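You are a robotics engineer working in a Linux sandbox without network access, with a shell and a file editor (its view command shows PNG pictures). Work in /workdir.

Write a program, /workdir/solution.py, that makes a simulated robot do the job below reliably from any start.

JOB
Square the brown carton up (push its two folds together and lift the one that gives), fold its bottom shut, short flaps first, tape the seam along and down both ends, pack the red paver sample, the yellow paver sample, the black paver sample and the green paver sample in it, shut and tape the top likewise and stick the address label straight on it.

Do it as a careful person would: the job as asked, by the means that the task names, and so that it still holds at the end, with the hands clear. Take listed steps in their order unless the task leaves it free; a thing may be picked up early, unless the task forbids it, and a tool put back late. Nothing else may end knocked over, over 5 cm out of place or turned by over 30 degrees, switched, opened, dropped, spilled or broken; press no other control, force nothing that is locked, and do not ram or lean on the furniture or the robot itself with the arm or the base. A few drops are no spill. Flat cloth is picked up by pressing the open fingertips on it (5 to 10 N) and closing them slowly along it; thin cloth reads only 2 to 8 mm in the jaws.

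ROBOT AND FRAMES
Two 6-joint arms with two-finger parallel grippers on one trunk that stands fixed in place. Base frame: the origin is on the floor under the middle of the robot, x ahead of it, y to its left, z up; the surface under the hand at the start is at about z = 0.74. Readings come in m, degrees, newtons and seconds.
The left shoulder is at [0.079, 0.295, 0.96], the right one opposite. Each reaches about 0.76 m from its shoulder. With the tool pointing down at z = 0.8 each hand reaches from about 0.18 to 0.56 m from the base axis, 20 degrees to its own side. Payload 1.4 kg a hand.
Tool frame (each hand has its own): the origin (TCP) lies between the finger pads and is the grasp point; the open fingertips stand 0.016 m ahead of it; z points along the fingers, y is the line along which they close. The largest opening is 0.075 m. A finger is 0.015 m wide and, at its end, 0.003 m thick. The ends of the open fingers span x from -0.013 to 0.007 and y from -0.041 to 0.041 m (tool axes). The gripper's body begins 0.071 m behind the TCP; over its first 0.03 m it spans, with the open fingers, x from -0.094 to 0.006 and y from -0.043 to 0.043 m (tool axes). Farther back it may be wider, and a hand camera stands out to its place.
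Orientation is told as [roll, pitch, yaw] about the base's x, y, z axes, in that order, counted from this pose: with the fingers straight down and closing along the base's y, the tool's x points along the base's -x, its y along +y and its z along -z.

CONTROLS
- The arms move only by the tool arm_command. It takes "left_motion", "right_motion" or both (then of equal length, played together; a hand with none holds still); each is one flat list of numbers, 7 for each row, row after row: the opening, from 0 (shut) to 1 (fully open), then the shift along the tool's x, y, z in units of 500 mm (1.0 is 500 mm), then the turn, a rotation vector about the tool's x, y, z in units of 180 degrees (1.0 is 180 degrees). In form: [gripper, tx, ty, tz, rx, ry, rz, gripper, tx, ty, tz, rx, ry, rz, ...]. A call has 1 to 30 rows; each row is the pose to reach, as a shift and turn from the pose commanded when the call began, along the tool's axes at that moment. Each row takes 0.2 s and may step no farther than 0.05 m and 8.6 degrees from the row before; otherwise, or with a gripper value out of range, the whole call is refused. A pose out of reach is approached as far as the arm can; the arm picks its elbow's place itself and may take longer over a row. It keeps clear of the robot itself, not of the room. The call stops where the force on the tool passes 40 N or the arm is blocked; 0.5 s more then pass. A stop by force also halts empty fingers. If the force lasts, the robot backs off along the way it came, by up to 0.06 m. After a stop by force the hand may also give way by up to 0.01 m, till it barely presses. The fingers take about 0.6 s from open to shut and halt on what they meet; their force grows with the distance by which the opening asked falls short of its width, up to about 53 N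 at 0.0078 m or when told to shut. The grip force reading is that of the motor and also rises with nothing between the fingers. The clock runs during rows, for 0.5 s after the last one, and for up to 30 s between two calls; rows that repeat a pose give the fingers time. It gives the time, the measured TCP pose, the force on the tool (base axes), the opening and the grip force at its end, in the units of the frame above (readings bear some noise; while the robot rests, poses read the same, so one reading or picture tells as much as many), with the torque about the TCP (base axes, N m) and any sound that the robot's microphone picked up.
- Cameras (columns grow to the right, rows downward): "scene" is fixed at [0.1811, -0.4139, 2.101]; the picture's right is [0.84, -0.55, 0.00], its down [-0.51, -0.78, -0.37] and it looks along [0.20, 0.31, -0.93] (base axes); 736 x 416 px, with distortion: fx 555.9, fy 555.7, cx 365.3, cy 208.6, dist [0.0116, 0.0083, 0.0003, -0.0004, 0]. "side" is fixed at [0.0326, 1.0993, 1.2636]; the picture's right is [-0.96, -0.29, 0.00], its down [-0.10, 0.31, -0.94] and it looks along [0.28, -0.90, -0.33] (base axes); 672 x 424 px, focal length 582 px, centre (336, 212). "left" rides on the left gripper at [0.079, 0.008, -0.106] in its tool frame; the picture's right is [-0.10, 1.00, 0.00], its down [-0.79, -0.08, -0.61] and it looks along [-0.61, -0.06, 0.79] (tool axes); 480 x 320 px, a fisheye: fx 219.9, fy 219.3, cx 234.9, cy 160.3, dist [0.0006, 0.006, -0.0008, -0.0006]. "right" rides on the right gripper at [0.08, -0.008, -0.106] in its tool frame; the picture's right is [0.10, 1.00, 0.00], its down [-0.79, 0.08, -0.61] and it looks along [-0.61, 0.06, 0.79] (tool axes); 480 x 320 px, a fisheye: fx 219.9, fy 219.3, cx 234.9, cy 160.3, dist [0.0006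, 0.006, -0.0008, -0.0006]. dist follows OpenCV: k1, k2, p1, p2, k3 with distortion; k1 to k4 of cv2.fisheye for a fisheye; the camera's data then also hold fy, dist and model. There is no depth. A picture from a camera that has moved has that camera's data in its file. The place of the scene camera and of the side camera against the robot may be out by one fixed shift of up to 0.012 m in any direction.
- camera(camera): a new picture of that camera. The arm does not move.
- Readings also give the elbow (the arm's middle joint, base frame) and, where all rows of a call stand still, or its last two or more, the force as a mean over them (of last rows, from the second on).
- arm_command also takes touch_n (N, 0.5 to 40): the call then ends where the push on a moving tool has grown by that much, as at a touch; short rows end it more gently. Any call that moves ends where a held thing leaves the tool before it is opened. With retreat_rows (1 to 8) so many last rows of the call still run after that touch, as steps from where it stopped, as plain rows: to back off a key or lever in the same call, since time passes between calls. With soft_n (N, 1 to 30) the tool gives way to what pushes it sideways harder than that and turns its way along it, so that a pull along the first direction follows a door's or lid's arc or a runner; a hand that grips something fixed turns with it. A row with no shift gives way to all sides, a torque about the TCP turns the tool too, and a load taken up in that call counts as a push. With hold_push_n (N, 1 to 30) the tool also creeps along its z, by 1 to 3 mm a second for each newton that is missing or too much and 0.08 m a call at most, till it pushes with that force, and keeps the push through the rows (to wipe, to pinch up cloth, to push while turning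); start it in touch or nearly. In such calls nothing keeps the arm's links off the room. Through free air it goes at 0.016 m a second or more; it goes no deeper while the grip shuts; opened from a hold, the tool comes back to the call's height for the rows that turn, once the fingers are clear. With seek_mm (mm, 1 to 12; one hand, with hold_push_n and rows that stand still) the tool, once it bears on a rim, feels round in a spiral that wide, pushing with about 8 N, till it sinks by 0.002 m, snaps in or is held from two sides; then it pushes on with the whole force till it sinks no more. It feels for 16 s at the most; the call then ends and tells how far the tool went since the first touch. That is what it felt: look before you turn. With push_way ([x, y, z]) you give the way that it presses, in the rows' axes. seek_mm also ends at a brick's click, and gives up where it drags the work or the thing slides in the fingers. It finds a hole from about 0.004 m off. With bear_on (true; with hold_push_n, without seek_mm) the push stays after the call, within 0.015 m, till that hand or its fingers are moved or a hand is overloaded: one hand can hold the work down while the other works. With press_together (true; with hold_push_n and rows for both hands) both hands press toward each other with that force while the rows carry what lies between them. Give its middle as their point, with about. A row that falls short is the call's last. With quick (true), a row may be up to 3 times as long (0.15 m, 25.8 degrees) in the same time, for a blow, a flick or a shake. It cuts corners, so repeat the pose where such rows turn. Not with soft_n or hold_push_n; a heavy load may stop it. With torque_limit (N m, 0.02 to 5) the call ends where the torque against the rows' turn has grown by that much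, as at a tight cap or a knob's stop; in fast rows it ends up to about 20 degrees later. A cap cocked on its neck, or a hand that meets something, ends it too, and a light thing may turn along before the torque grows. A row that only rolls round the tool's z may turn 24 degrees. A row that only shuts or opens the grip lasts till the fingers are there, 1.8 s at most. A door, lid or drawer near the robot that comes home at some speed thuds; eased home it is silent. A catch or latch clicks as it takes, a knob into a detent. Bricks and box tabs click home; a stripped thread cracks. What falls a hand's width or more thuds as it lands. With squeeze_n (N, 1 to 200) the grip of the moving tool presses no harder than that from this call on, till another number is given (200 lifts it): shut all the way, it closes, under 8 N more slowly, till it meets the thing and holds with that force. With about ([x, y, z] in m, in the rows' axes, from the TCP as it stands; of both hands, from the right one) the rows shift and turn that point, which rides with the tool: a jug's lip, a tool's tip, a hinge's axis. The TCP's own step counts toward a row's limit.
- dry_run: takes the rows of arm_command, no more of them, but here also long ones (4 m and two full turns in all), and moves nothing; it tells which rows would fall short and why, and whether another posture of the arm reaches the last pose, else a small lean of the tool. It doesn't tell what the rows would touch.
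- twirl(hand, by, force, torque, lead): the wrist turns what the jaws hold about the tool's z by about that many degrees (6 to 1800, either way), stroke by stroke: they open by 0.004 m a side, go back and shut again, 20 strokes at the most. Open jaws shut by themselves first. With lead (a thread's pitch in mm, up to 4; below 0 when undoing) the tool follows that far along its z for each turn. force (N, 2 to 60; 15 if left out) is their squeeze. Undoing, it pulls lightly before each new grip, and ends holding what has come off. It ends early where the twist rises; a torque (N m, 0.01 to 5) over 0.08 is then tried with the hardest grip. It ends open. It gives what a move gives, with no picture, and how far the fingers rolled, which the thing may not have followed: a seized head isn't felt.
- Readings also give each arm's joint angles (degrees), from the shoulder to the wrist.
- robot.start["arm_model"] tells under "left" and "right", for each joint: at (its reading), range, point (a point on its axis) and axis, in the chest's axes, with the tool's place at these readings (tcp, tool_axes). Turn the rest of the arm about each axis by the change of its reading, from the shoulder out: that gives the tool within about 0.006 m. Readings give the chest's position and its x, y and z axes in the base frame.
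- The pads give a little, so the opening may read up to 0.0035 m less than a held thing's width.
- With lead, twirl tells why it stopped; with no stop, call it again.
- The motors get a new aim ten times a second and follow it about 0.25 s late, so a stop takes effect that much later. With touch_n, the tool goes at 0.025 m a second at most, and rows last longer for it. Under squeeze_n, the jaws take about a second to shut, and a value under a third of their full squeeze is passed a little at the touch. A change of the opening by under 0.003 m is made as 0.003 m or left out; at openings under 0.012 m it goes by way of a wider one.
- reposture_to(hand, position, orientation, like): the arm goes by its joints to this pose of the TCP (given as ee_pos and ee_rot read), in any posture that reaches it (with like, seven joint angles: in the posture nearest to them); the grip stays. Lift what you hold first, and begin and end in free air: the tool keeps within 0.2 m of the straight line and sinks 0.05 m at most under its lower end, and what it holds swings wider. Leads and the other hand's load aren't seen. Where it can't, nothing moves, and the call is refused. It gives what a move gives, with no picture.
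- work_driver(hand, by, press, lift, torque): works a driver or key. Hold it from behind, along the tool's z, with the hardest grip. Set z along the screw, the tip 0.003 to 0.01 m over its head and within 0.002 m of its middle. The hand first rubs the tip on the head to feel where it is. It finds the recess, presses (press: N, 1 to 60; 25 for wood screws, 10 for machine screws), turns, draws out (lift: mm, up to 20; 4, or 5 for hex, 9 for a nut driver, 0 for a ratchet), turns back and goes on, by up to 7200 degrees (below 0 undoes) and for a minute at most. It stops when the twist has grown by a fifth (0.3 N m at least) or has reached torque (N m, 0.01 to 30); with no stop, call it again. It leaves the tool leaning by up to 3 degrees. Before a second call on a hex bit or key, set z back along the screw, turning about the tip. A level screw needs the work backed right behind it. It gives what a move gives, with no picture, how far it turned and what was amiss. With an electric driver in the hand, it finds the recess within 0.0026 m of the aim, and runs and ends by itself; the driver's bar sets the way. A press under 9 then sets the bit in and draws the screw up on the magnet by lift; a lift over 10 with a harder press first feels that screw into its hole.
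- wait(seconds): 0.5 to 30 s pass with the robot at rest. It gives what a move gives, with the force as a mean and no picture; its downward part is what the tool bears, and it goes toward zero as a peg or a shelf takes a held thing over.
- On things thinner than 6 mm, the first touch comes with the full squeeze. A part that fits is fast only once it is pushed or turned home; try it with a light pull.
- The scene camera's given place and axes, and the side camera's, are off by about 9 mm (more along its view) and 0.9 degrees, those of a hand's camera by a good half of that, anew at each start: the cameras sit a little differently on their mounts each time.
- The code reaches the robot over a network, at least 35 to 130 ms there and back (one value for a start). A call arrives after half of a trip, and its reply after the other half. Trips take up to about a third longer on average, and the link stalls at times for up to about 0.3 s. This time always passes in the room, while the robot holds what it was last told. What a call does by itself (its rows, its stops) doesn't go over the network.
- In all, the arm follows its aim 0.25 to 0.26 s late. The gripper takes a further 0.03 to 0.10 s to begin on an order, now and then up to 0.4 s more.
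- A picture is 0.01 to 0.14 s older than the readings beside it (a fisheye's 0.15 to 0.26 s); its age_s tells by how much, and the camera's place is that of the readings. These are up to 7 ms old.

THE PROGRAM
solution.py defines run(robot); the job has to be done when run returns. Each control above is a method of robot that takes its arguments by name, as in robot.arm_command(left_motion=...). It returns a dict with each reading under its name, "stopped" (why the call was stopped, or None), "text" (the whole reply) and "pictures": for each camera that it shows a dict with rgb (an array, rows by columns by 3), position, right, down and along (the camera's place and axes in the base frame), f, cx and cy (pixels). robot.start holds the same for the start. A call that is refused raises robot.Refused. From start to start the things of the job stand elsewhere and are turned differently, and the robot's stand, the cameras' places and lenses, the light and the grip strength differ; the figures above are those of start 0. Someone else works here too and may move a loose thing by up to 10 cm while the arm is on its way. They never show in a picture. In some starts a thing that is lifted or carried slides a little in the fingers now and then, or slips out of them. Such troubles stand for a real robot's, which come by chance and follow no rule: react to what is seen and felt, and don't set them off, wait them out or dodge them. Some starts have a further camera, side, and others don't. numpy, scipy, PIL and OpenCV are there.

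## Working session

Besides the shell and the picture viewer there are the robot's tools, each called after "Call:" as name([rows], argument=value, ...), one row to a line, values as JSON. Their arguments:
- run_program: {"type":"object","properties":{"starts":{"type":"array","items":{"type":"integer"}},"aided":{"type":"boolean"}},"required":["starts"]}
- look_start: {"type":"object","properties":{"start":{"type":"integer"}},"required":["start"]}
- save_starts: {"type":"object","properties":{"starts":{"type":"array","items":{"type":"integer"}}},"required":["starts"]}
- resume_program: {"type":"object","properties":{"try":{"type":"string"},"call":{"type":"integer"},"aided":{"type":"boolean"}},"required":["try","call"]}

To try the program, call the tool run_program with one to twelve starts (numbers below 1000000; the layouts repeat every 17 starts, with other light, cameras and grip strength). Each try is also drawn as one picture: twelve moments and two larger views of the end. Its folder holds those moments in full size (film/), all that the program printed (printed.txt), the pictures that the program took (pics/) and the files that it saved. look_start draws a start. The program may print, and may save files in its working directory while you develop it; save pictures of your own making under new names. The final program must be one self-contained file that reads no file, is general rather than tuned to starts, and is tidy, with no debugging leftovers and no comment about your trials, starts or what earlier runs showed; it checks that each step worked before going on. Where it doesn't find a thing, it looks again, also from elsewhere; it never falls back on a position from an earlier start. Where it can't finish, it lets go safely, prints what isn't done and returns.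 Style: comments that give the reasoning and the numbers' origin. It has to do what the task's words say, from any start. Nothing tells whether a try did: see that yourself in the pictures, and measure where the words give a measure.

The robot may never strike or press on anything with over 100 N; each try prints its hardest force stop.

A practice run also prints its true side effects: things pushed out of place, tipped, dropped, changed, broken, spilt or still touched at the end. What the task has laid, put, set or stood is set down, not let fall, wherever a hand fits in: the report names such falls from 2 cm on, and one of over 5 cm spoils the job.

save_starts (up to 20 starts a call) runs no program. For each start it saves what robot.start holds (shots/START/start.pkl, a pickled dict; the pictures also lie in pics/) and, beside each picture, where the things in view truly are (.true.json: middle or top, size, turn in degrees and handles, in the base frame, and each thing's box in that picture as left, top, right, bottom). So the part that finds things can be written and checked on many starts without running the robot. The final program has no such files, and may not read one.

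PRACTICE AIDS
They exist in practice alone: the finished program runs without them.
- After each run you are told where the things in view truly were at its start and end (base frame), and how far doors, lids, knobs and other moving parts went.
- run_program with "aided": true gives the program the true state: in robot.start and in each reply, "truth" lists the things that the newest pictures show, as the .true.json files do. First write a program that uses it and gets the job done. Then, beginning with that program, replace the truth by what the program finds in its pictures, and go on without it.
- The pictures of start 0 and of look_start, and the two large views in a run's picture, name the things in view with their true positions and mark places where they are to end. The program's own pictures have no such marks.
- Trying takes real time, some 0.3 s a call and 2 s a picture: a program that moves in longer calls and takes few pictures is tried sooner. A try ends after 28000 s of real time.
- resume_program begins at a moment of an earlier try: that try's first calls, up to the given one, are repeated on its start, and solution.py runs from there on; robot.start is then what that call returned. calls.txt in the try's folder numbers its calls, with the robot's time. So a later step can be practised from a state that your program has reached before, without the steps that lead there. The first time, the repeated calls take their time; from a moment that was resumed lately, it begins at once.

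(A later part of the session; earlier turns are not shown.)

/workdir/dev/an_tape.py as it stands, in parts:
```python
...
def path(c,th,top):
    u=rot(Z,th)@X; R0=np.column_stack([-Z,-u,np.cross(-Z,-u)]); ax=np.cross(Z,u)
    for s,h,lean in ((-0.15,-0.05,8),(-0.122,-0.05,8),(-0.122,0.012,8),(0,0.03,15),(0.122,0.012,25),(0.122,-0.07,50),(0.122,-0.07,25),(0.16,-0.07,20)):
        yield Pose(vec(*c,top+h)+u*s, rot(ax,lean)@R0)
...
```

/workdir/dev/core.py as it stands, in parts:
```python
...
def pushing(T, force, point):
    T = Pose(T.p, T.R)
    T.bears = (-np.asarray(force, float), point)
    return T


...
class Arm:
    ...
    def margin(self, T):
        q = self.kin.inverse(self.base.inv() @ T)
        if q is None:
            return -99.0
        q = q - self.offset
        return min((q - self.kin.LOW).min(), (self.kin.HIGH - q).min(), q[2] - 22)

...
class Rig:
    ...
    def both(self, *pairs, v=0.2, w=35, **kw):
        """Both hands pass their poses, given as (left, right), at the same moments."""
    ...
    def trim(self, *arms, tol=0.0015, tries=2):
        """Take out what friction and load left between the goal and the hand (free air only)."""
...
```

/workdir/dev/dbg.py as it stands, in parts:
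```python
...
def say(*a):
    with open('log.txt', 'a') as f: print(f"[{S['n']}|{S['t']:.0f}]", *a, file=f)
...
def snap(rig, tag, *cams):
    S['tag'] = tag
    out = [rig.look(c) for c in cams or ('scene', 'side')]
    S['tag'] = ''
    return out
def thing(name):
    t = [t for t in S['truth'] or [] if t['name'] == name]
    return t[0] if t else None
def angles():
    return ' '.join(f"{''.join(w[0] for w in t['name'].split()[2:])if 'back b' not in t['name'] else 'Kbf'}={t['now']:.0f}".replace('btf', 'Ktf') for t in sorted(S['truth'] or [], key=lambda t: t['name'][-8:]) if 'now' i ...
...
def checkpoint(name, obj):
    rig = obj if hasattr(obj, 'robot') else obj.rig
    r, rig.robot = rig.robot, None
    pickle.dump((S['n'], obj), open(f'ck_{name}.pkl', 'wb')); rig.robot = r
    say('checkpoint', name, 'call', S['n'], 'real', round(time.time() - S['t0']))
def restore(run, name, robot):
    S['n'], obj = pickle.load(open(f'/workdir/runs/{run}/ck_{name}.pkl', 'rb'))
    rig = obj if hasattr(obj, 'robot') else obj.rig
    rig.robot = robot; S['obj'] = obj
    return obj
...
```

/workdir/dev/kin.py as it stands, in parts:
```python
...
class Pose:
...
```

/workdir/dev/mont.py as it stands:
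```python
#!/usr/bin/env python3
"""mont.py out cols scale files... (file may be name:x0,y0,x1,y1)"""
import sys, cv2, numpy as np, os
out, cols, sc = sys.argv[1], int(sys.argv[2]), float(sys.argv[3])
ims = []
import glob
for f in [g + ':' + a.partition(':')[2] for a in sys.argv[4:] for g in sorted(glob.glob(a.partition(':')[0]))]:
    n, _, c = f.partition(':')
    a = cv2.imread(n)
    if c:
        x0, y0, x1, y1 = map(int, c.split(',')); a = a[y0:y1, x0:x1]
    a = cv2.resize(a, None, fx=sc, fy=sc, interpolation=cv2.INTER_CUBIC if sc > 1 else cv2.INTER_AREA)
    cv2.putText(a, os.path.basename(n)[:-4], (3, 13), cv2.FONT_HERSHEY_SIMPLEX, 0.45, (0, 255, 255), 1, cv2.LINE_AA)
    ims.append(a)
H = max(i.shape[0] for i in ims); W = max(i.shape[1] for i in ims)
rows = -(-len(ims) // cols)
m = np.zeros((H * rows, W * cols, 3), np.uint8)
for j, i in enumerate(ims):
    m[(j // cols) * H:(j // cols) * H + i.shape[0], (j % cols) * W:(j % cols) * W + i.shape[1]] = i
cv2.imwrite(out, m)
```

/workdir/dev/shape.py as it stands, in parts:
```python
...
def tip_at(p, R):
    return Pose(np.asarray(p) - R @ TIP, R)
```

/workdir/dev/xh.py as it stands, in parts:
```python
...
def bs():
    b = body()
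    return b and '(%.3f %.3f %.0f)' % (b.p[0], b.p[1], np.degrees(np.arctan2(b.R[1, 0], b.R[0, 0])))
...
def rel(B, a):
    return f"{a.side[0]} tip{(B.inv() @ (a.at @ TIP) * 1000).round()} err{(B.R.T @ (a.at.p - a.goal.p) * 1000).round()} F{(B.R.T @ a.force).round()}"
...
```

```bash
cd /workdir; cat dev/shape.py dev/plan.py dev/xh.py dev/dbg.py; cat solution.py
```

```text
from core import *


def hand_balls(width):
    """The hand as balls (x, y, z, radius) in its tool frame."""
    h = width / 2
    finger = [(-0.003, 0.002, 0.012, 0.004), (-0.004, 0.003, -0.005, 0.006), (-0.002, 0.007, -0.03, 0.007), (-0.025, 0.007, -0.03, 0.007),
              (-0.004, 0.013, -0.06, 0.011), (-0.04, 0.012, -0.055, 0.011), (-0.08, 0.013, -0.07, 0.011)]
    balls = [(x, s * (h + y), z, r) for x, y, z, r in finger for s in (-1, 1)]
    balls += [(x, y, -0.086, 0.015) for x in (-0.009, -0.044, -0.079) for y in (-0.03, 0, 0.03)]
    balls += [(-0.044, 0, -0.125, 0.033), (-0.044, 0, -0.166, 0.042), (0.083, 0, -0.112, 0.02), (0.05, 0, -0.115, 0.01), (0.02, 0, -0.115, 0.012)]
    return np.array(balls)


def placed(T, balls):
    return np.c_[T @ balls[:, :3], balls[:, 3]]


def arm_balls(kin, T, width):
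    q = kin.inverse(T)
    if q is None:
        return placed(T, hand_balls(width))
    P = kin.frames(q)[1]
    links = [(*(a + t * (b - a)), 0.042) for a, b in ((P[1], P[2]), (P[2], P[3])) for t in np.linspace(0.15, 1, 6)]
    return np.r_[placed(T, hand_balls(width)), links]


GUN_BALLS = np.array([(0, 0, z, 0.013) for z in (-0.014, 0.014)] + [(-0.105 + 0.03 * np.cos(a), 0.06 + 0.03 * np.sin(a), 0, 0.03) for a in np.arange(8) * np.pi / 4]
                     + [(x, 0.033, 0, 0.018) for x in np.linspace(-0.28, -0.17, 5)] + [(-0.04, 0.018, z, 0.018) for z in (-0.012, 0.012)])


def between(a, b):
    return (np.linalg.norm(a[:, None, :3] - b[:, :3], axis=-1) - a[:, None, 3] - b[:, 3]).min()


def from_block(balls, T, half):
    d = np.abs(T.inv() @ balls[:, :3]) - half
    return np.linalg.norm(np.maximum(d, 0), axis=1) + np.minimum(d.max(1), 0) - balls[:, 3]


def aim(azimuth, dip, roll=0.0):
    """Tool axes with the fingers pointing toward azimuth, dip degrees below the level; at roll 0 they close level and the camera is below."""
    return rot(Z, azimuth) @ rot(Y, dip - 90) @ DOWN @ rot(Z, roll)


TIP = vec(-0.003, 0, 0.014)


def tip_at(p, R):
    return Pose(np.asarray(p) - R @ TIP, R)
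from shape import *

PLATFORM = (Pose((0.02, 0, 0.70)), vec(0.15, 0.6, 0.20))


def body_balls(arm, Q):
    """Centres (postures x balls x 3) and radii of the hand, its load and the two long links."""
    p, R, P, _ = arm.kin.chain(np.atleast_2d(Q) + arm.offset)
    hand = np.r_[hand_balls(arm.opening * 0.075), getattr(arm, 'carried', np.zeros((0, 4)))]
    t = np.linspace(0.15, 1, 6)[:, None]
    links = [P[:, [i]] + t * (P[:, [i + 1]] - P[:, [i]]) for i in (1, 2)]
    centres = np.concatenate([p[:, None] + hand[:, :3] @ R.transpose(0, 2, 1), *links], 1)
    return arm.base @ centres, np.r_[hand[:, 3], [0.042] * 12]


def clearance(arm, Q, blocks, other=None):
    C, r = body_balls(arm, Q)
    gap = C[..., 2] - TABLE
    for T, half in blocks:
        d = np.abs((C - T.p) @ T.R) - half
        gap = np.minimum(gap, np.linalg.norm(np.maximum(d, 0), axis=-1) + np.minimum(d.max(-1), 0))
    if other:
        D, s = body_balls(other, other.q)
        d2 = (C * C).sum(-1)[..., None] + (D[0] * D[0]).sum(-1) - 2 * C @ D[0].T
        gap = np.minimum(gap, (np.sqrt(np.maximum(d2, 0)) - s).min(-1) - 0.02)
    return (gap - r).min(-1)


def route(arm, T, blocks, other=None, room=0.028):
    """Joint-space corners of a way to T that keeps `room` from everything, less only near its two ends."""
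    q0, q1 = arm.joints_for(arm.goal), arm.joints_for(T)
    if q1 is None:
        raise Failed('the %s hand cannot reach %s' % (arm.side, T))
    c0, c1 = clearance(arm, [q0, q1], blocks, other)
    reach = vec(0.4, 0.45, 0.35, 0.25, 0.2, 0.1) * np.pi / 180      # metres that a degree moves the hand
    far = lambda a, b: np.linalg.norm((a - b) * reach, axis=-1)

    def free(a, b):
        Q = np.linspace(a, b, int(far(a, b) / 0.012) + 2)
        need = np.minimum(room, np.minimum(c0 + 0.15 * far(Q, q0), c1 + 0.15 * far(Q, q1)) - 0.003)
        return (clearance(arm, Q, blocks, other) >= need).all()

    if free(q0, q1):
        return [q1]
    rng = np.random.default_rng(0)
    n = 1200
    V = q0 + np.clip(rng.uniform(-0.3, 1.3, (n, 1)), 0, 1) * (q1 - q0) + rng.normal(0, 1, (n, 6)) * rng.choice([6, 12, 25], (n, 1))
    V = V[((V > np.maximum(arm.kin.LOW, [-999, -999, 22, -999, -999, -999]) + 6) & (V < arm.kin.HIGH - 6)).all(1)]
    V = V[clearance(arm, V, blocks, other) > room]
    V = V[np.argsort(far(V, q0) + far(V, q1))][:250]
    outs, ins = [], []
    for v in V:
        a, b = free(q0, v), free(v, q1)
        if a and b:
            return [v, q1]
        outs += [v] * int(a)
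        ins += [v] * int(b)
    pairs = sorted(((a, b) for a in outs for b in ins), key=lambda p: far(q0, p[0]) + far(*p) + far(p[1], q1))
    for a, b in pairs[:300]:
        if free(a, b):
            return [a, b, q1]
    raise Failed('the %s hand finds no free way to %s' % (arm.side, T))


def way(rig, arm, T, blocks):
    other = rig.left if arm is rig.right else rig.right
    path = []
    for q in route(arm, T, blocks + [PLATFORM], other):
        path += arm.swing(arm.pose_of(q), start=path[-1] if path else None)
    return path[:-1] + [T]


def travel(rig, arm, T, blocks, *then, v=0.1):
    return rig.move({arm: way(rig, arm, T, blocks) + through(T, then, v)})
"""experiment helpers"""
from plan import *
from dbg import *
def body():
    a, b = (thing('brown carton ' + k) for k in ('left wall', 'right wall'))
    if not (a and b): return None
    a, b = a['centre'], b['centre']; d = np.subtract(b, a); c = (np.add(a, b)) / 2
    return Pose((c[0], c[1], 0.74), rot(Z, np.degrees(np.arctan2(d[1], d[0]))))
def bs():
    b = body()
    return b and '(%.3f %.3f %.0f)' % (b.p[0], b.p[1], np.degrees(np.arctan2(b.R[1, 0], b.R[0, 0])))
def arc(B, H, n, a, R3, r=0.05, w=0.0, off=0.005, f=0.0):
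    d = 0.11 if n % 180 == 0 else 0.075
    P = Pose(R=rot(Z, n)) @ Pose((d, 0, H), rot(Y, -a))
    return pushing(B @ tip_at(P @ vec(off, w, r), R3), B.R @ P.R @ vec(-f, 0, 0), TIP)
def rel(B, a):
    return f"{a.side[0]} tip{(B.inv() @ (a.at @ TIP) * 1000).round()} err{(B.R.T @ (a.at.p - a.goal.p) * 1000).round()} F{(B.R.T @ a.force).round()}"
def flap(n, a, H):
    d = 0.11 if n % 180 == 0 else 0.075
    return Pose(R=rot(Z, n)) @ Pose((d, 0, H), rot(Y, -a)) @ Pose(R=rot(Z, -n))
GRIP_B = Pose((-0.178, 0.033, -0.004), rot(Y, -20) @ rot(Z, 180) @ DOWN)
GUN_UP = np.column_stack([-Z, X, -Y])
def gun_at(B, x, z, lean, fx=0, fz=0, y=0, grip=GRIP_B):
    return pushing(B @ Pose((x, y, z), rot(Y, -lean) @ GUN_UP) @ grip, B.R @ vec(fx, 0, fz), grip.inv().p)
def gun_rel(B, R, grip=GRIP_B):
    G = B.inv() @ R.at @ grip.inv(); w = np.degrees(rotvec(G.R @ GUN_UP.T))
    return f"roller{(G.p * 1000).round()} lean {-w[1]:.0f} roll {w[0]:.0f} yaw {w[2]:.0f} F{(B.R.T @ R.force).round()}"
def extra():
    return [{k: v for k, v in t.items() if k != 'box'} for t in S['truth'] or [] if 'tape' in t['name'] or 'strip' in t['name']]
"""Development helpers: logging, picture saving, checkpoints."""
import pickle, time, os, traceback
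import cv2, numpy as np
np.set_printoptions(precision=3, suppress=True, linewidth=200)
S = dict(n=0, t=0.0, truth=None, t0=time.time(), npic=0, tag='')
def say(*a):
    with open('log.txt', 'a') as f: print(f"[{S['n']}|{S['t']:.0f}]", *a, file=f)
class Spy:
    def __init__(self, robot):
        self._r = robot; self.start = robot.start; self.Refused = robot.Refused; S['truth'] = robot.start.get('truth')
    def __getattr__(self, name):
        def f(**kw):
            r = getattr(self._r, name)(**kw); S['n'] += 1
            S['t'] = r.get('time_s', S['t']); S['truth'] = r.get('truth', S['truth']); S['last'] = r
            odd = [f'{k}: {v}' for k, v in r.items() if k not in ('text', 'truth', 'pictures', 'time_s', 'taken') and v and not any(w in k for w in ('mean force', 'stops so far', 'stopped in', '_ee_', '_ft_', '_grip_w', '_grasp_f', 'joint', 'elbow', 'chest'))]
            if odd: say('ODD', name, odd)
            with open('trace.txt', 'a') as g: print(S['n'], name, {k: v for k, v in kw.items() if 'motion' not in k}, r['text'].replace('\n', '; '), file=g)
            for c, p in r.get('pictures', {}).items():
                n = f"p{S['n']:03d}_{S['tag']}_{c}"
                cv2.imwrite(n + '.png', p['rgb'][..., ::-1])
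                pickle.dump(({k: v for k, v in p.items() if k != 'rgb'}, S['truth']), open(n + '.pk', 'wb'))
            return r
        return f
def snap(rig, tag, *cams):
    S['tag'] = tag
    out = [rig.look(c) for c in cams or ('scene', 'side')]
    S['tag'] = ''
    return out
def thing(name):
    t = [t for t in S['truth'] or [] if t['name'] == name]
    return t[0] if t else None
def angles():
    return ' '.join(f"{''.join(w[0] for w in t['name'].split()[2:])if 'back b' not in t['name'] else 'Kbf'}={t['now']:.0f}".replace('btf', 'Ktf') for t in sorted(S['truth'] or [], key=lambda t: t['name'][-8:]) if 'now' in t)
def carton():
    t = thing('brown carton'); i = thing('brown carton inside')
    return f"carton {t and (t['centre'], t['yaw'], t['tilt'])} in {i and (i.get('top', i.get('centre')), i['yaw'])} | {angles()}"
def state(a):
    return f"{a.side[0]} at{a.at} err{((a.at.p - a.goal.p) * 1000).round(1)} {a.at.gap(a.goal)[1]:.1f}d F{a.force.round(0)} w{a.width * 1000:.1f}"
def checkpoint(name, obj):
    rig = obj if hasattr(obj, 'robot') else obj.rig
    r, rig.robot = rig.robot, None
    pickle.dump((S['n'], obj), open(f'ck_{name}.pkl', 'wb')); rig.robot = r
    say('checkpoint', name, 'call', S['n'], 'real', round(time.time() - S['t0']))
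def restore(run, name, robot):
    S['n'], obj = pickle.load(open(f'/workdir/runs/{run}/ck_{name}.pkl', 'rb'))
    rig = obj if hasattr(obj, 'robot') else obj.rig
    rig.robot = robot; S['obj'] = obj
    return obj
def guarded(f):
    def run(robot):
        try: f(Spy(robot))
        except Exception:
            say(traceback.format_exc()[-900:]); print(traceback.format_exc()[-200:])
            if 'obj' in S: checkpoint('crash', S['obj'])
        say('end real', round(time.time() - S['t0']))
    return run
def cam_pose(arm, eye, target, free=lambda T: True):
    """A reachable hand pose whose camera sits at eye and sees target in the upper middle of its picture."""
    from kin import Pose, unit, rot, X, Z
    best = None
    z = unit(np.asarray(target) - eye)
    x0 = unit(np.cross(z, Z + 0.01 * X))
    for a in range(0, 360, 10):
        x = rot(z, a) @ x0
        for tilt in (10, 20):
            C = Pose(eye, np.column_stack([x, np.cross(z, x), z])).turned(x, -tilt)
            T = C @ arm.mount.inv()
            if arm.margin(T) > 2 and free(T):
                s = min(arm.margin(T), 10) - abs(arm.joints_for(T)[5]) * 0.02
                if best is None or s > best[0]: best = s, T

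def torques(a):
    """Joint deflection (deg) and joint torque from the reported wrench."""
    q = a.kin.inverse(a.cmd)
    return (a.q - q), a.kin.jacobian(a.q).T @ np.r_[a.force, a.torque]

def wall():
    t = [t['now'] if 'back wall' not in t['name'] else 180 - t['now'] for t in S['truth'] if 'wall' in t['name'] and 'now' in t]
    c = thing('brown carton')
    return t and round(t[0], 1), c and (c['centre'], c['yaw'], c['tilt'])
def truth_blocks(T=None):
    from kin import Pose, rot, Z
    return [(t['name'], Pose(t['centre'], rot(Z, t['yaw'])), np.array(t['size']) / 2) for t in T or S['truth'] if 'size' in t and 'centre' in t and 'carton' not in t['name']]
def clear(arm, T, blocks):
    from shape import arm_balls, from_block
    b = arm_balls(arm.kin, T, arm.opening * 0.075)
    return min((round(float(from_block(b, P, h).min()), 3), n) for n, P, h in blocks), int(arm.margin(T))
import sys
sys.path.insert(0, '/workdir/dev')
from xh import *
@guarded
def run(robot):
    rig = restore('045_start9', 'taped', robot); L, R = rig.arms
    B = Pose((0.390, -0.057, 0.74), rot(Z, -55)); H = 0.171
    blk = [(B @ Pose((0, 0, 0.09)), vec(0.12, 0.08, 0.09))]
    G = Pose((0.5551, -0.4893, 0.769), rot(Z, 50.4)); T = G @ GRIP_B
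    travel(rig, R, T.shifted(0, 0, 0.08), blk, T.shifted(0, 0, 0.003), v=0.06); say(state(R))
    R.load = (0, 0 * Z); R.carried = np.zeros((0, 4)); R.bias *= 0; rig.go(R, T); rig.grip(R, 0.7); rig.go(R, R.goal.along(0, 0, -0.08), v=0.1)
    RR = aim(135, 35, 45); R.opening = 0; L.opening = 0.6
    def pair(B, z, ph, off=0, f=0):
        return (pushing(B @ Pose((0, 0, z), rot(X, ph)) @ tip_at((-0.116 - off, 0, 0), aim(0, 35, 0)), B.R @ vec(f, 0, 0), TIP),
                pushing(B @ tip_at((0.116 + off, 0, z), RR), B.R @ vec(-f, 0, 0), TIP))
    def see(tag, B, *cams):
        snap(rig, tag, *cams); t = thing('brown carton'); say(tag, rel(B, L), rel(B, R), t and (t['centre'], t['yaw'], t['tilt']))
    TL, TR = pair(B, 0.112, 25, 0.03)
    travel(rig, R, TR, blk); snap(rig, 'leg', 'right'); travel(rig, L, TL, blk)
    checkpoint('f0', rig)
    B2 = Pose((0.43, -0.10, 0.74), rot(Z, -55))
    rig.both(pair(B, 0.112, 25, 0.002), pair(B, 0.112, 25, 0, 7), v=0.04); see('sq', B, 'side')
    rig.both(pair(B, 0.135, 25, 0, 7), pair(B2, 0.155, -10, 0, 7), v=0.06, w=20); see('mid', B2, 'side')
    rig.both(pair(B2, 0.15, -40, 0, 7), pair(B2, 0.12, -65, 0, 7), pair(B2, 0.078, -65, 0, 7), v=0.06, w=20); see('down', B2, 'side', 'left')
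    rig.both(pair(B2, 0.078, -65, 0, 0), pair(B2, 0.078, -65, 0.025), v=0.05); see('free', B2, 'right')
    rig.both(pair(B2, 0.078, 25, 0.025))
    rig.both(pair(B2, 0.078, 25, 0.002), pair(B2, 0.078, 25, 0, 7), v=0.04); see('sq2', B2, 'side')
    rig.both(pair(B2, 0.10, 25, 0, 7), pair(B2, 0.125, -10, 0, 7), pair(B2, 0.12, -40, 0, 7), pair(B2, 0.10, -65, 0, 7), pair(B2, 0.061, -65, 0, 7), v=0.06, w=20); see('down2', B2, 'side')
    rig.both(pair(B2, 0.061, -65, 0, 0), pair(B2, 0.07, -65, 0.03), v=0.05); see('free2', B2, 'side', 'left', 'right'); say(angles(), bs())
    checkpoint('upright', rig)
```

```bash
cd /workdir; cat runs/046_start9/log.txt; ls runs/046_start9; python dev/mont.py v/a.png 3 1 "runs/046_start9/p*_side.png:100,20,580,340"; cat dev/cam.py dev/reg.py
```

```text
[257|392] r at(0.4165 -0.6081 0.7720 | 0.5 19.3 -129.8) err[ 0.3 -2.7  4. ] 0.9d F[-4.  6. -3.] w21.8
[263|407] checkpoint f0 call 263 real 57
[265|410] sq l tip[-118.   -2.  110.] err[-2. -2. -2.] F[-8. -0.  0.] r tip[113.  -3. 105.] err[-3. -3. -7.] F[ 7.  1. -3.] ([0.322, -0.098, 0.864], -53.0, 90)
[267|413] mid l tip[-117.   -2.  155.] err[-1. -2. -0.] F[-10.  -2.  -1.] r tip[114.  -3. 153.] err[-2. -3. -2.] F[ 6. -1.  0.] ([0.468, -0.071, 0.848], -57.0, 81)
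[270|418] down l tip[-117.    2.   81.] err[-1.  2.  3.] F[-8. -0.  1.] r tip[114.  -3.  75.] err[-2. -3. -3.] F[ 5. -2.  1.] ([0.397, -0.114, 0.746], -56.0, 4)
[272|420] free l tip[-145.   -3.   71.] err[-4. -3. -7.] F[-0.  1. -2.] r tip[141.  -1.  80.] err[-0. -1.  2.] F[0. 1. 1.] ([0.397, -0.114, 0.742], -56.0, 0)
[275|426] sq2 l tip[-116.   -2.   79.] err[-0. -2.  1.] F[-8. -1.  2.] r tip[114.  -2.  69.] err[-2. -2. -9.] F[ 7.  1. -1.] ([0.398, -0.114, 0.742], -54.0, 0)
[278|434] down2 l tip[-116.    4.   67.] err[0. 4. 6.] F[-9. -0.  4.] r tip[115.  -1.  65.] err[-1. -1.  4.] F[ 3. -3.  2.] ([0.399, -0.114, 0.742], -55.0, 0)
[282|437] free2 l tip[-151.   -3.   63.] err[-5. -3. -6.] F[-0. -0. -2.] r tip[146.  -1.  72.] err[ 0. -1.  3.] F[-2. -1.  1.] ([0.399, -0.114, 0.742], -55.0, 0)
[282|437] bw=93 lw=87 rw=87 rbf=90 lbf=90 Kbf=90 fbf=90 ltf=0 rtf=-0 (0.401 -0.117 -55)
[282|437] checkpoint upright call 282 real 125
[282|437] end real 125
calls.txt
ck_f0.pkl
ck_upright.pkl
film
film.png
log.txt
p262_leg_right.pk
p262_leg_right.png
p265_sq_side.pk
p265_sq_side.png
p267_mid_side.pk
p267_mid_side.png
p269_down_side.pk
p269_down_side.png
p270_down_left.pk
p270_down_left.png
p272_free_right.pk
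p272_free_right.png
p275_sq2_side.pk
p275_sq2_side.png
p278_down2_side.pk
p278_down2_side.png
p280_free2_side.pk
p280_free2_side.png
p281_free2_left.pk
p281_free2_left.png
p282_free2_right.pk
p282_free2_right.png
pics
printed.txt
solution.py
trace.txt
import cv2
from kin import *

TABLE = 0.74


class Picture:
    """A picture with its lens and its pose (x right, y down, z along the view)."""

    def __init__(self, d):
        self.rgb = np.asarray(d['rgb'])
        self.f = vec(d['f'], d.get('fy', d['f']))
        self.c = vec(d['cx'], d['cy'])
        self.fisheye = d.get('model') == 'fisheye'
        self.dist = np.asarray(d.get('dist', np.zeros(5)), float)
        axes = Rot.from_matrix(np.column_stack([d['right'], d['down'], d['along']])).as_matrix()
        self.pose = Pose(d['position'], axes)
        self.size = self.rgb.shape[1::-1]

    def lens(self, P):
        """Pixels of points given in the camera's own frame."""
        x, y, z = P[..., 0], P[..., 1], P[..., 2]
        k = self.dist
        if self.fisheye:
            r = np.hypot(x, y) + 1e-12
            a = np.arctan2(r, z)
            a2 = a * a
            s = a * (1 + a2 * (k[0] + a2 * (k[1] + a2 * (k[2] + a2 * k[3])))) / r
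            u, v = x * s, y * s
        else:
            z = np.maximum(z, 1e-3)
            x, y = x / z, y / z
            r2 = np.minimum(x * x + y * y, 1.5)
            s = 1 + r2 * (k[0] + r2 * (k[1] + r2 * k[4]))
            u = x * s + 2 * k[2] * x * y + k[3] * (r2 + 2 * x * x)
            v = y * s + k[2] * (r2 + 2 * y * y) + 2 * k[3] * x * y
        return np.stack([u, v], -1) * self.f + self.c

    def project(self, P, pose=None):
        pose = pose or self.pose
        return self.lens((np.asarray(P, float) - pose.p) @ pose.R)

    def local_rays(self, uv):
        uv = np.asarray(uv, float)
        want = (uv - self.c) / self.f
        n = want.copy()
        for _ in range(5):
            if self.fisheye:
                a = np.linalg.norm(n, axis=-1, keepdims=True) + 1e-12
                d = np.concatenate([n * np.sin(a) / a, np.cos(a)], -1)
            else:
                d = np.concatenate([n, np.ones_like(n[..., :1])], -1)
            n = n + want - (self.lens(d) - self.c) / self.f
        return d / np.linalg.norm(d, axis=-1, keepdims=True)

    def on_level(self, uv, z, pose=None):
        pose = pose or self.pose
        d = self.local_rays(uv) @ pose.R.T
        return pose.p + d * ((z - pose.p[2]) / d[..., 2])[..., None]

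    def sample(self, image, P, pose=None):
        uv = self.project(P, pose).astype(np.float32)
        return cv2.remap(image, uv[..., 0], uv[..., 1], cv2.INTER_LINEAR)


class Grid:
    """A map of the table: rows run along base x, columns along base y."""

    def __init__(self, step=0.002, x=(0.15, 0.90), y=(-0.80, 0.55)):
        self.step, self.origin = step, vec(x[0], y[0])
        self.xy = np.stack(np.meshgrid(np.arange(*x, step), np.arange(*y, step), indexing='ij'), -1)

    def points(self, z):
        return np.concatenate([self.xy, np.full(self.xy.shape[:2] + (1,), z)], -1)

    def world(self, rc, z):
        xy = self.origin + np.asarray(rc, float) * self.step
        return np.concatenate([xy, np.full(xy.shape[:-1] + (1,), z)], -1)

    def cell(self, P):
        return (np.asarray(P)[..., :2] - self.origin) / self.step
from cam import *
from scipy.optimize import least_squares


def blur(a, s):
    return cv2.GaussianBlur(a, (0, 0), s)


def disc(r):
    return cv2.getStructuringElement(cv2.MORPH_ELLIPSE, (2 * r + 1, 2 * r + 1))


def erode(m, r):
    return cv2.erode(m.astype(np.uint8), disc(r)) > 0


def dilate(m, r):
    return cv2.dilate(m.astype(np.uint8), disc(r)) > 0


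def log_colour(rgb):
    """Log brightness, green against magenta, and red against blue: a colour cast only shifts them."""
    L = np.log(rgb.astype(np.float32) + 6)
    return np.stack([L.mean(-1), L[..., 1] - (L[..., 0] + L[..., 2]) / 2, L[..., 0] - L[..., 2]], -1)


def table_mask(C):
    """Where a map shows the bare table: its green paint and the grey patches worn into it."""
    S = blur(C, 1.0)
    green = (S[..., 1] > 0.11) & (S[..., 0] > 3.9) & (np.abs(S[..., 2]) < 0.45)
    if green.sum() < 300:
        return green
    L, g, rb = np.median(S[green], 0)
    near = blur(green.astype(np.float32), 12) > 0.08
    ok = (np.abs(S[..., 0] - L) < 0.33) & (S[..., 1] > g - 0.27) & (S[..., 1] < g + 0.12) & (np.abs(S[..., 2] - rb - 0.04) < 0.17)
    ok = cv2.morphologyEx((ok & near).astype(np.uint8), cv2.MORPH_CLOSE, disc(2))
    return erode(ok, 3)


def texture(picture, grid, pose=None):
    pose = pose or picture.pose
    P = grid.points(TABLE)
    C = log_colour(picture.sample(picture.rgb, P, pose))
    mask = table_mask(C)
    rise = pose.p[2] - TABLE
    if picture.fisheye:
        mask &= np.linalg.norm(P[..., :2] - pose.p[:2], axis=-1) < 1.6 * rise
    w = mask.astype(np.float32)
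    F = []
    for k, fine, coarse in ((0, 0.9, 4.0), (1, 1.3, 7.0)):
        d = blur(C[..., k] * w, fine) / (blur(w, fine) + 1e-6) - blur(C[..., k] * w, coarse) / (blur(w, coarse) + 1e-6)
        s = d[mask].std() if mask.any() else 1.0
        F.append(np.clip(d / s, -3, 3) * w)
    return np.stack(F, -1), mask


def match_patches(F, mask, ref, half, reach, stride):
    """Cells of F and the cells of ref that look like them."""
    out = []
    n = half + reach
    ref = cv2.copyMakeBorder(ref, n, n, n, n, cv2.BORDER_CONSTANT)
    for r in range(half, F.shape[0] - half, stride):
        for c in range(half, F.shape[1] - half, stride):
            m = mask[r - half:r + half + 1, c - half:c + half + 1]
            if m.mean() < 0.5:
                continue
            t = F[r - half:r + half + 1, c - half:c + half + 1]
            s = cv2.matchTemplate(ref[r:r + 2 * n + 1, c:c + 2 * n + 1], t, cv2.TM_CCORR)
            e = cv2.matchTemplate((ref[r:r + 2 * n + 1, c:c + 2 * n + 1] ** 2).sum(-1), m.astype(np.float32), cv2.TM_CCORR)
            s = s / np.sqrt((t * t).sum() * np.maximum(e, m.sum() * 0.8))
            i, j = np.unravel_index(s.argmax(), s.shape)
            if s[i, j] < 0.3 or not (0 < i < 2 * reach and 0 < j < 2 * reach):
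                continue
            di = (s[i + 1, j] - s[i - 1, j]) / (4 * s[i, j] - 2 * s[i + 1, j] - 2 * s[i - 1, j])
            dj = (s[i, j + 1] - s[i, j - 1]) / (4 * s[i, j] - 2 * s[i, j + 1] - 2 * s[i, j - 1])
            mr, mc = np.argwhere(m).mean(0) - half
            out.append((r + mr, c + mc, r + mr + i + di - reach, c + mc + j + dj - reach, s[i, j]))
    return np.array(out).reshape(-1, 5)


def nudged(pose, x):
    return Pose(pose.p + x[:3], from_rotvec(x[3:6]) @ pose.R)


def locate(picture, ref, grid, guess=None, near=False):
    """True pose of a hand camera over the table map ref, and the pairs (pixel, table point) behind it."""
    guess = guess or picture.pose
    pose = guess
    for half, reach, stride, tol in ((12, 6, 12, 0.003), (12, 3, 10, 0.0018)) if near else ((16, 28, 14, 0.008), (12, 8, 12, 0.003)):
        F, mask = texture(picture, grid, pose)
        m = match_patches(F, mask, ref, half, reach, stride)
        if len(m) < 8:
            return None
        uv = picture.project(grid.world(m[:, :2], TABLE), pose)
        P = grid.world(m[:, 2:4], TABLE)
        keep = np.ones(len(m), bool)
        if reach > 10:
            _, inl = cv2.estimateAffinePartial2D(m[:, :2].copy(), m[:, 2:4].copy(), ransacReprojThreshold=tol / grid.step)
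            keep = inl.ravel() > 0
        rays = picture.local_rays(uv)

        def miss(x):
            T = nudged(guess, x)
            d = rays @ T.R.T
            return (T.p + d * ((TABLE - T.p[2]) / d[:, 2])[:, None] - P)[:, :2]
        x = np.r_[pose.p - guess.p, rotvec(pose.R @ guess.R.T)]
        x = least_squares(lambda x: np.r_[miss(x)[keep].ravel() / tol * 2, x[:3] / 0.03, x[3:] / 0.12], x, loss='cauchy', x_scale=0.01).x
        pose = nudged(guess, x)
        err = np.linalg.norm(miss(x), axis=1)
        keep = err < tol
    return pose, uv[keep], P[keep], len(m), np.median(err)
```

View /workdir/v/a.png

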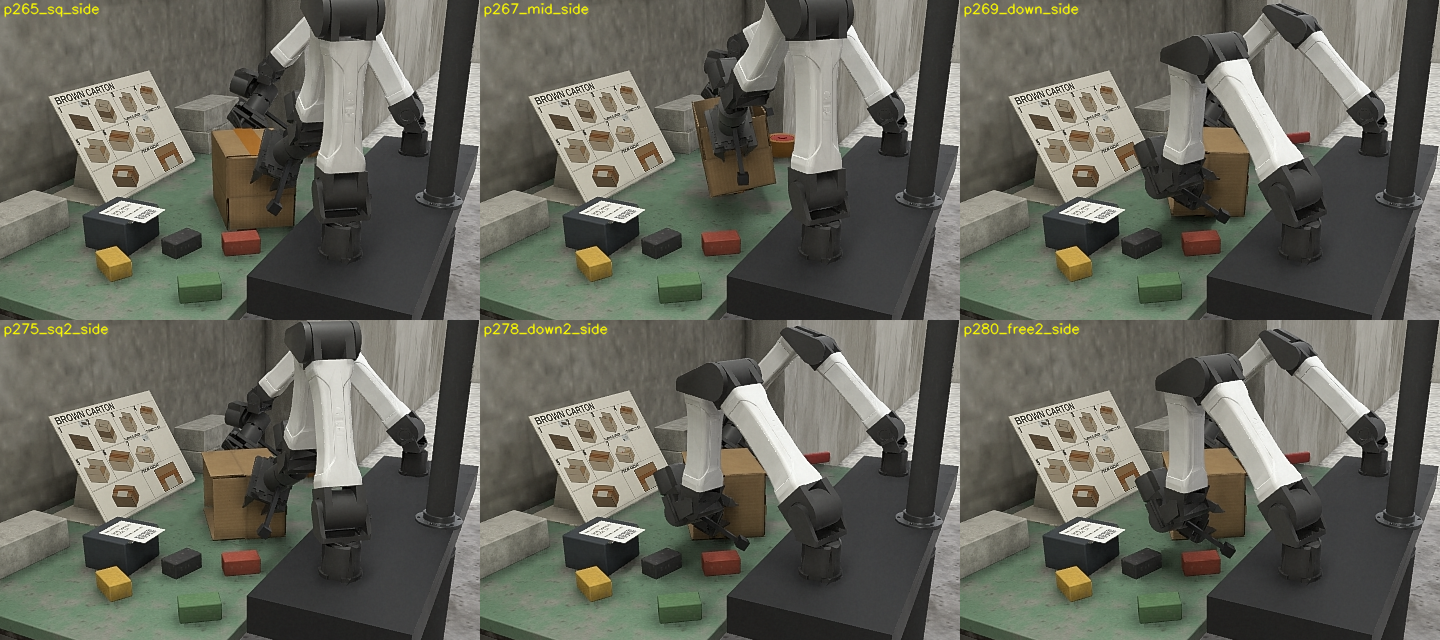

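```bash
cd /workdir
cat > solution.py <<'E'
import sys
sys.path.insert(0, '/workdir/dev')
from xh import *
@guarded
def run(robot):
    rig = restore('046_start9', 'f0', robot); L, R = rig.arms
    B = Pose((0.390, -0.057, 0.74), rot(Z, -55)); H = 0.171
    RR = aim(135, 35, 45); R.opening = 0; L.opening = 0
    def pair(B, z, y, off=0, f=0):
        return (pushing(B @ tip_at((-0.116 - off, y, z), aim(0, 30, 0)), B.R @ vec(f, 0, 0), TIP),
                pushing(B @ tip_at((0.116 + off, y, z), RR), B.R @ vec(-f, 0, 0), TIP))
    def see(tag, B, *cams):
        snap(rig, tag, *cams); t = thing('brown carton'); say(tag, rel(B, L), rel(B, R), t and (t['centre'], t['yaw'], t['tilt']))
    B2 = Pose((0.43, -0.10, 0.74), rot(Z, -55))
    y = -0.006
    say([a.margin(T) for a, T in zip(rig.arms, pair(B, 0.095, y))], [a.margin(T) for a, T in zip(rig.arms, pair(B2, 0.08, y))])
    rig.both(pair(B, 0.095, y, 0.02)); rig.trim(L, R)
    rig.both(pair(B, 0.095, y, 0.002), pair(B, 0.095, y, 0, 7), v=0.04); see('sq', B, 'side')
    rig.both(pair(B, 0.115, y, 0, 7), v=0.03); see('up1', B, 'side')
    rig.both(pair(B, 0.14, y, 0, 7), v=0.03); see('up2', B, 'side')
    rig.both(pair(B2, 0.14, y, 0, 7), v=0.06); see('mid', B2, 'side')
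    rig.both(pair(B2, 0.076, y, 0, 7), v=0.04); see('down', B2, 'side')
    rig.both(pair(B2, 0.076, y, 0, 0), pair(B2, 0.08, y, 0.03), v=0.05); see('free', B2, 'side', 'scene'); say(angles(), bs())
    checkpoint('upright', rig)
E
```

```text
(no output)
```

Call:
resume_program(try="046_start9", call=263, aided=true)

```text
start 9: the program ran to its end; ended at 426 s after 16 calls; force stops 0; side effects: sample carton left top is still touched; picture: runs/047_start9/film.png
truly, at the start (base frame, m): brown carton middle [0.41, -0.025, 0.742], turned -90.0 degrees; paver sample middle [0.312, 0.151, 0.757], turned -53.0 degrees; brown carton inside top [0.368, -0.025, 0.818], turned -90.0 degrees; paver sample middle [0.493, 0.338, 0.757], turned -121.0 degrees; paver sample middle [0.422, 0.204, 0.757], turned -15.0 degrees; paver sample middle [0.299, 0.344, 0.757], turned 126.0 degrees; address label middle [0.53, 0.22, 0.815], turned -90.0 degrees; brown carton left bottom flap middle [0.328, 0.01, 0.748], turned to 0.0 degrees (shut 90.0, open 0.0); brown carton front bottom flap middle [0.324, -0.025, 0.742], turned to 0.0 degrees (shut 90.0, open 0.0); brown carton back bottom flap middle [0.324, -0.175, 0.751], turned to 0.0 degrees (shut 90.0, open 0.0); brown carton left wall middle [0.41, 0.01, 0.748], turned to 2.0 degrees (shut 90.0, open 0.0); brown carton back wall middle [0.41, -0.175, 0.751], turned to 178.0 degrees (shut 90.0, open 0.0); brown carton left top flap middle [0.492, 0.01, 0.748], turned to 0.0 degrees (shut 90.0, open 0.0); brown carton front top flap middle [0.496, -0.025, 0.742], turned to 0.0 degrees (shut 90.0, open 0.0); label feeder middle [0.556, 0.22, 0.777], turned -90.0 degrees; brown carton back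 top flap middle [0.496, -0.175, 0.751], turned to 0.0 degrees (shut 90.0, open 0.0)
truly, at the end (base frame, m): brown carton middle [0.484, -0.046, 0.79], turned -67.0 degrees; paver sample middle [0.312, 0.151, 0.757], turned -53.0 degrees; brown carton inside top [0.414, -0.076, 0.748], turned -67.0 degrees; paver sample middle [0.493, 0.338, 0.757], turned -121.0 degrees; paver sample middle [0.422, 0.204, 0.757], turned -15.0 degrees; paver sample middle [0.299, 0.344, 0.757], turned 126.0 degrees; address label middle [0.53, 0.22, 0.815], turned -90.0 degrees; brown carton left top flap middle [0.383, -0.003, 0.859], turned to 49.9 degrees (shut 90.0, open 0.0); brown carton left wall middle [0.371, 0.023, 0.79], turned to 87.4 degrees (shut 90.0, open 0.0); brown carton right top flap middle [0.459, -0.181, 0.872], turned to 1.5 degrees (shut 90.0, open 0.0); brown carton right wall middle [0.459, -0.182, 0.79], turned to 87.4 degrees (shut 90.0, open 0.0); brown carton left bottom flap middle [0.387, -0.011, 0.746], turned to 89.9 degrees (shut 90.0, open 0.0); brown carton back top flap middle [0.346, -0.112, 0.876], turned to 1.0 degrees (shut 90.0, open 0.0); brown carton right bottom flap middle [0.443, -0.148, 0.746], turned to 89.9 degrees (shut 90.0, open 0.0); brown carton back wall middle [0.346, -0.113, 0.79], turned to 92.6 degrees (shut 90.0, open 0.0); brown carton front top flap middle [0.484, -0.046, 0.876], turned to 0.1 degrees (shut 90.0, open 0.0)
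truly, parts that move: brown carton left bottom flap turns from 90 (shut) to 0 (open) degrees: 0 at the start, 0 to 89.9 on the way, 89.9 at the end; brown carton front bottom flap turns from 90 (shut) to 0 (open) degrees: 0 at the start, 0 to 90.3 on the way, 90.2 at the end; brown carton back bottom flap turns from 90 (shut) to 0 (open) degrees: 0 at the start, 0 to 90.2 on the way, 90.1 at the end; brown carton left wall turns from 90 (shut) to 0 (open) degrees: 2 at the start, 2 to 87.4 on the way, 87.4 at the end; brown carton back wall turns from 90 (shut) to 0 (open) degrees: 178 at the start, 92.6 to 178 on the way, 92.6 at the end; brown carton left top flap turns from 90 (shut) to 0 (open) degrees: 0 at the start, 0 to 59.2 on the way, 49.9 at the end; brown carton front top flap turns from 90 (shut) to 0 (open) degrees: 0 at the start, 0 to 1.5 on the way, 0.1 at the end; brown carton back top flap turns from 90 (shut) to 0 (open) degrees: 0 at the start, 0 to 1.1 on the way, 1 at the end
```

```bash
cd /workdir; d=$(ls -d runs/*|tail -1); cat $d/log.txt; python dev/mont.py v/a.png 3 1 "$d/p*_side.png:100,20,580,340"
```

```text
[263|0] [np.float64(17.6200227807214), np.float64(34.55650192834602)] [np.float64(30.675350243639883), np.float64(33.33300831553835)]
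[268|414] sq l tip[-117.   -4.   95.] err[-1.  2. -0.] F[-8. -0.  1.] r tip[113.  -9.  90.] err[-3. -3. -5.] F[ 6.  1. -3.] ([0.323, -0.094, 0.864], -55.0, 90)
[270|416] up1 l tip[-119.   -4.  112.] err[-3.  2. -3.] F[-6.  1. -2.] r tip[112. -10. 109.] err[-4. -4. -6.] F[ 8.  2. -2.] ([0.33, -0.087, 0.894], -56.0, 102)
[272|418] up2 l tip[-119.   -4.  136.] err[-3.  2. -4.] F[-5. -1. -2.] r tip[113.  -9. 135.] err[-3. -3. -4.] F[ 8.  2. -1.] ([0.417, -0.034, 0.816], -61.0, 73)
[274|421] mid l tip[-99.  -1. 165.] err[17.  5. 24.] F[-4. -0.  1.] r tip[ 91. -13. 148.] err[-24.  -7.   8.] F[-3. -4. -1.] ([0.485, -0.051, 0.79], -67.0, 90)
[276|424] down l tip[-76.  -2. 138.] err[39.  5. 59.] F[-2. -1.  3.] r tip[94. -6. 97.] err[-22.   0.  20.] F[ 2. -2.  4.] ([0.485, -0.046, 0.79], -67.0, 90)
[279|426] free l tip[-125.   -2.  111.] err[21.  4. 30.] F[-1.  1.  4.] r tip[144.  -6.  86.] err[-2.  0.  6.] F[-4. -3.  1.] ([0.484, -0.046, 0.79], -67.0, 90)
[279|426] bw=93 lw=87 rw=87 lbf=90 rbf=90 ltf=50 rtf=2 Ktf=1 ftf=0 (0.415 -0.080 -67)
[279|426] checkpoint upright call 279 real 92
[279|426] end real 92
```

View /workdir/v/a.png

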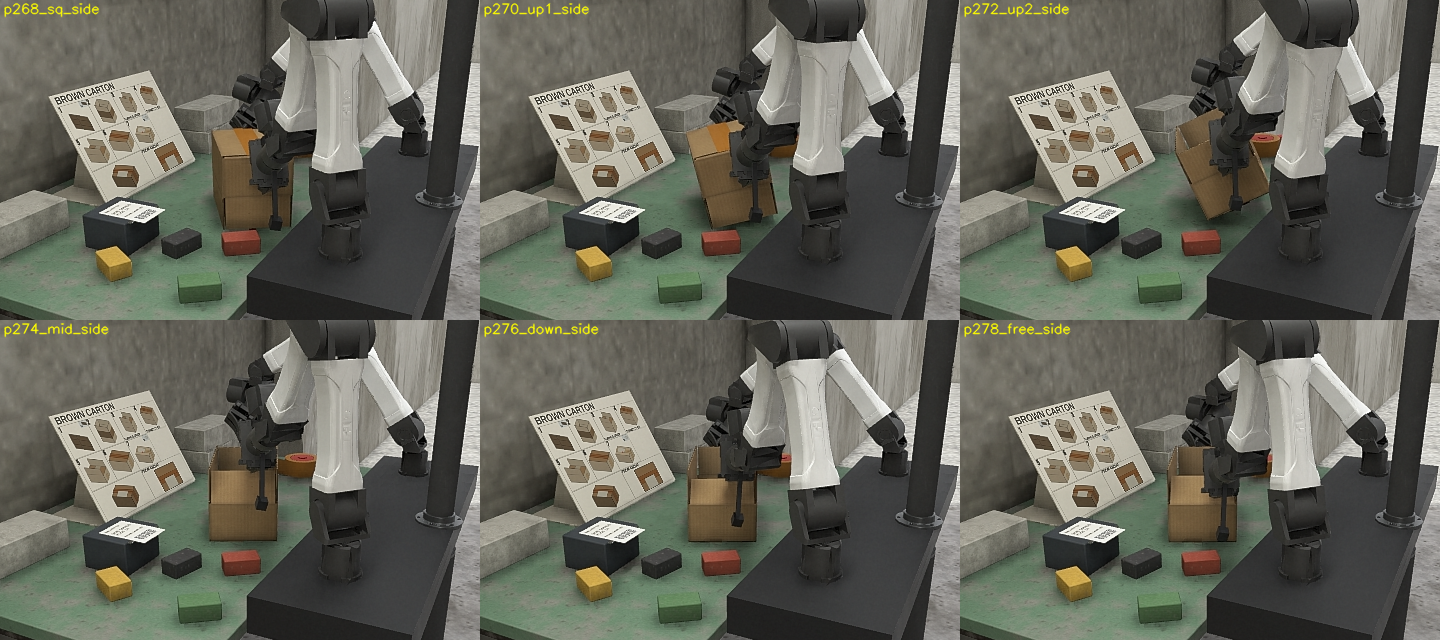

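```bash
cd /workdir
cat > solution.py <<'E'
import sys
sys.path.insert(0, '/workdir/dev')
from xh import *
@guarded
def run(robot):
    rig = restore('046_start9', 'f0', robot); L, R = rig.arms
    B = Pose((0.390, -0.057, 0.74), rot(Z, -55)); H = 0.171
    RR = aim(135, 35, 45); R.opening = 0; L.opening = 1.0
    def pair(B, z, ph, off=0, f=0, offr=None):
        return (pushing(B @ Pose((0, 0, z), rot(X, ph)) @ tip_at((-0.116 - off, 0, 0), aim(0, 35, 0)), B.R @ vec(f, 0, 0), TIP),
                pushing(B @ tip_at((0.116 + (off if offr is None else offr), 0, z), RR), B.R @ vec(-f, 0, 0), TIP))
    def see(tag, B, *cams):
        snap(rig, tag, *cams); t = thing('brown carton'); say(tag, rel(B, L), rel(B, R), t and ((1000 * (B.inv() @ t['centre'])).round(), t['yaw'], t['tilt']))
    B2 = Pose((0.43, -0.10, 0.74), rot(Z, -55)); F = 13; c = 0.120
    rig.both(pair(B, c, 22, 0.02)); rig.trim(L, R)
    B = B @ Pose((0.012, 0, 0))
    rig.both(pair(B, c, 22, 0.0, 0, 0.012), v=0.03)
    rig.both(pair(B, c, 22, 0.0, 1), pair(B, c, 22, 0, F), v=0.04); see('sq', B, 'side')
    rig.both(pair(B, 0.14, 22, 0, F), pair(B2, 0.165, -10, 0, F), v=0.06, w=20); see('mid', B2, 'side')
    rig.both(pair(B2, 0.15, -40, 0, F), pair(B2, 0.12, -68, 0, F), pair(B2, 0.078, -68, 0, F), v=0.06, w=20); see('down', B2, 'side')
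    rig.both(pair(B2, 0.078, -68, 0, 0), pair(B2, 0.078, -68, 0.025), v=0.05)
    rig.both(pair(B2, 0.078, 22, 0.025)); rig.trim(L, R); see('free', B2, 'side')
    checkpoint('side', rig)
    rig.both(pair(B2, 0.078, 22, 0.002), pair(B2, 0.078, 22, 0, F), v=0.04); see('sq2', B2, 'side')
    rig.both(pair(B2, 0.10, 22, 0, F), pair(B2, 0.115, -10, 0, F), pair(B2, 0.11, -40, 0, F), pair(B2, 0.085, -68, 0, F), pair(B2, 0.054, -68, 0, F), v=0.06, w=20); see('down2', B2, 'side')
    rig.both(pair(B2, 0.054, -68, 0, 0), pair(B2, 0.07, -68, 0.03), v=0.05); see('free2', B2, 'side', 'scene'); say(angles(), bs())
    checkpoint('upright', rig)
E
```

```text
(no output)
```

Call:
resume_program(try="046_start9", call=263, aided=true)

```text
start 9: the program ran to its end; ended at 448 s after 23 calls; force stops 0; side effects: none; picture: runs/048_start9/film.png
truly, at the start (base frame, m): brown carton middle [0.41, -0.025, 0.742], turned -90.0 degrees; paver sample middle [0.312, 0.151, 0.757], turned -53.0 degrees; brown carton inside top [0.368, -0.025, 0.818], turned -90.0 degrees; paver sample middle [0.493, 0.338, 0.757], turned -121.0 degrees; paver sample middle [0.422, 0.204, 0.757], turned -15.0 degrees; paver sample middle [0.299, 0.344, 0.757], turned 126.0 degrees; address label middle [0.53, 0.22, 0.815], turned -90.0 degrees; brown carton left bottom flap middle [0.328, 0.01, 0.748], turned to 0.0 degrees (shut 90.0, open 0.0); brown carton front bottom flap middle [0.324, -0.025, 0.742], turned to 0.0 degrees (shut 90.0, open 0.0); brown carton back bottom flap middle [0.324, -0.175, 0.751], turned to 0.0 degrees (shut 90.0, open 0.0); brown carton left wall middle [0.41, 0.01, 0.748], turned to 2.0 degrees (shut 90.0, open 0.0); brown carton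 back wall middle [0.41, -0.175, 0.751], turned to 178.0 degrees (shut 90.0, open 0.0); brown carton left top flap middle [0.492, 0.01, 0.748], turned to 0.0 degrees (shut 90.0, open 0.0); brown carton front top flap middle [0.496, -0.025, 0.742], turned to 0.0 degrees (shut 90.0, open 0.0); label feeder middle [0.556, 0.22, 0.777], turned -90.0 degrees; brown carton back top flap middle [0.496, -0.175, 0.751], turned to 0.0 degrees (shut 90.0, open 0.0)
truly, at the end (base frame, m): brown carton middle [0.427, -0.092, 0.895], turned -58.0 degrees; paver sample middle [0.312, 0.151, 0.757], turned -53.0 degrees; paver sample middle [0.493, 0.338, 0.757], turned -121.0 degrees; paver sample middle [0.422, 0.204, 0.757], turned -15.0 degrees; paver sample middle [0.299, 0.344, 0.757], turned 126.0 degrees; address label middle [0.53, 0.22, 0.815], turned -90.0 degrees; brown carton right wall middle [0.489, -0.189, 0.818], turned to 87.4 degrees (shut 90.0, open 0.0); brown carton left wall middle [0.369, 0.0, 0.818], turned to 87.4 degrees (shut 90.0, open 0.0); brown carton right top flap middle [0.419, -0.233, 0.819], turned to -0.0 degrees (shut 90.0, open 0.0); brown carton left top flap middle [0.299, -0.044, 0.818], turned to 0.0 degrees (shut 90.0, open 0.0); brown carton left bottom flap middle [0.427, -0.009, 0.82], turned to 89.8 degrees (shut 90.0, open 0.0); brown carton back bottom flap middle [0.471, -0.072, 0.78], turned to 90.0 degrees (shut 90.0, open 0.0); brown carton front bottom flap middle [0.468, -0.066, 0.857], turned to 90.1 degrees (shut 90.0, open 0.0); brown carton back wall middle [0.431, -0.097, 0.742], turned to 92.6 degrees (shut 90.0, open 0.0); brown carton back top flap middle [0.358, -0.144, 0.742], turned to 1.0 degrees (shut 90.0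, open 0.0); brown carton front top flap middle [0.354, -0.138, 0.894], turned to 1.3 degrees (shut 90.0, open 0.0)
truly, parts that move: brown carton left bottom flap turns from 90 (shut) to 0 (open) degrees: 0 at the start, 0 to 89.9 on the way, 89.8 at the end; brown carton front bottom flap turns from 90 (shut) to 0 (open) degrees: 0 at the start, 0 to 90.3 on the way, 90.1 at the end; brown carton back bottom flap turns from 90 (shut) to 0 (open) degrees: 0 at the start, 0 to 90.2 on the way, 90 at the end; brown carton left wall turns from 90 (shut) to 0 (open) degrees: 2 at the start, 2 to 87.4 on the way, 87.4 at the end; brown carton back wall turns from 90 (shut) to 0 (open) degrees: 178 at the start, 92.6 to 178 on the way, 92.6 at the end; brown carton left top flap turns from 90 (shut) to 0 (open) degrees: 0 at the start, 0 to 0 on the way, 0 at the end; brown carton front top flap turns from 90 (shut) to 0 (open) degrees: 0 at the start, 0 to 1.3 on the way, 1.3 at the end; brown carton back top flap turns from 90 (shut) to 0 (open) degrees: 0 at the start, 0 to 1 on the way, 1 at the end
```

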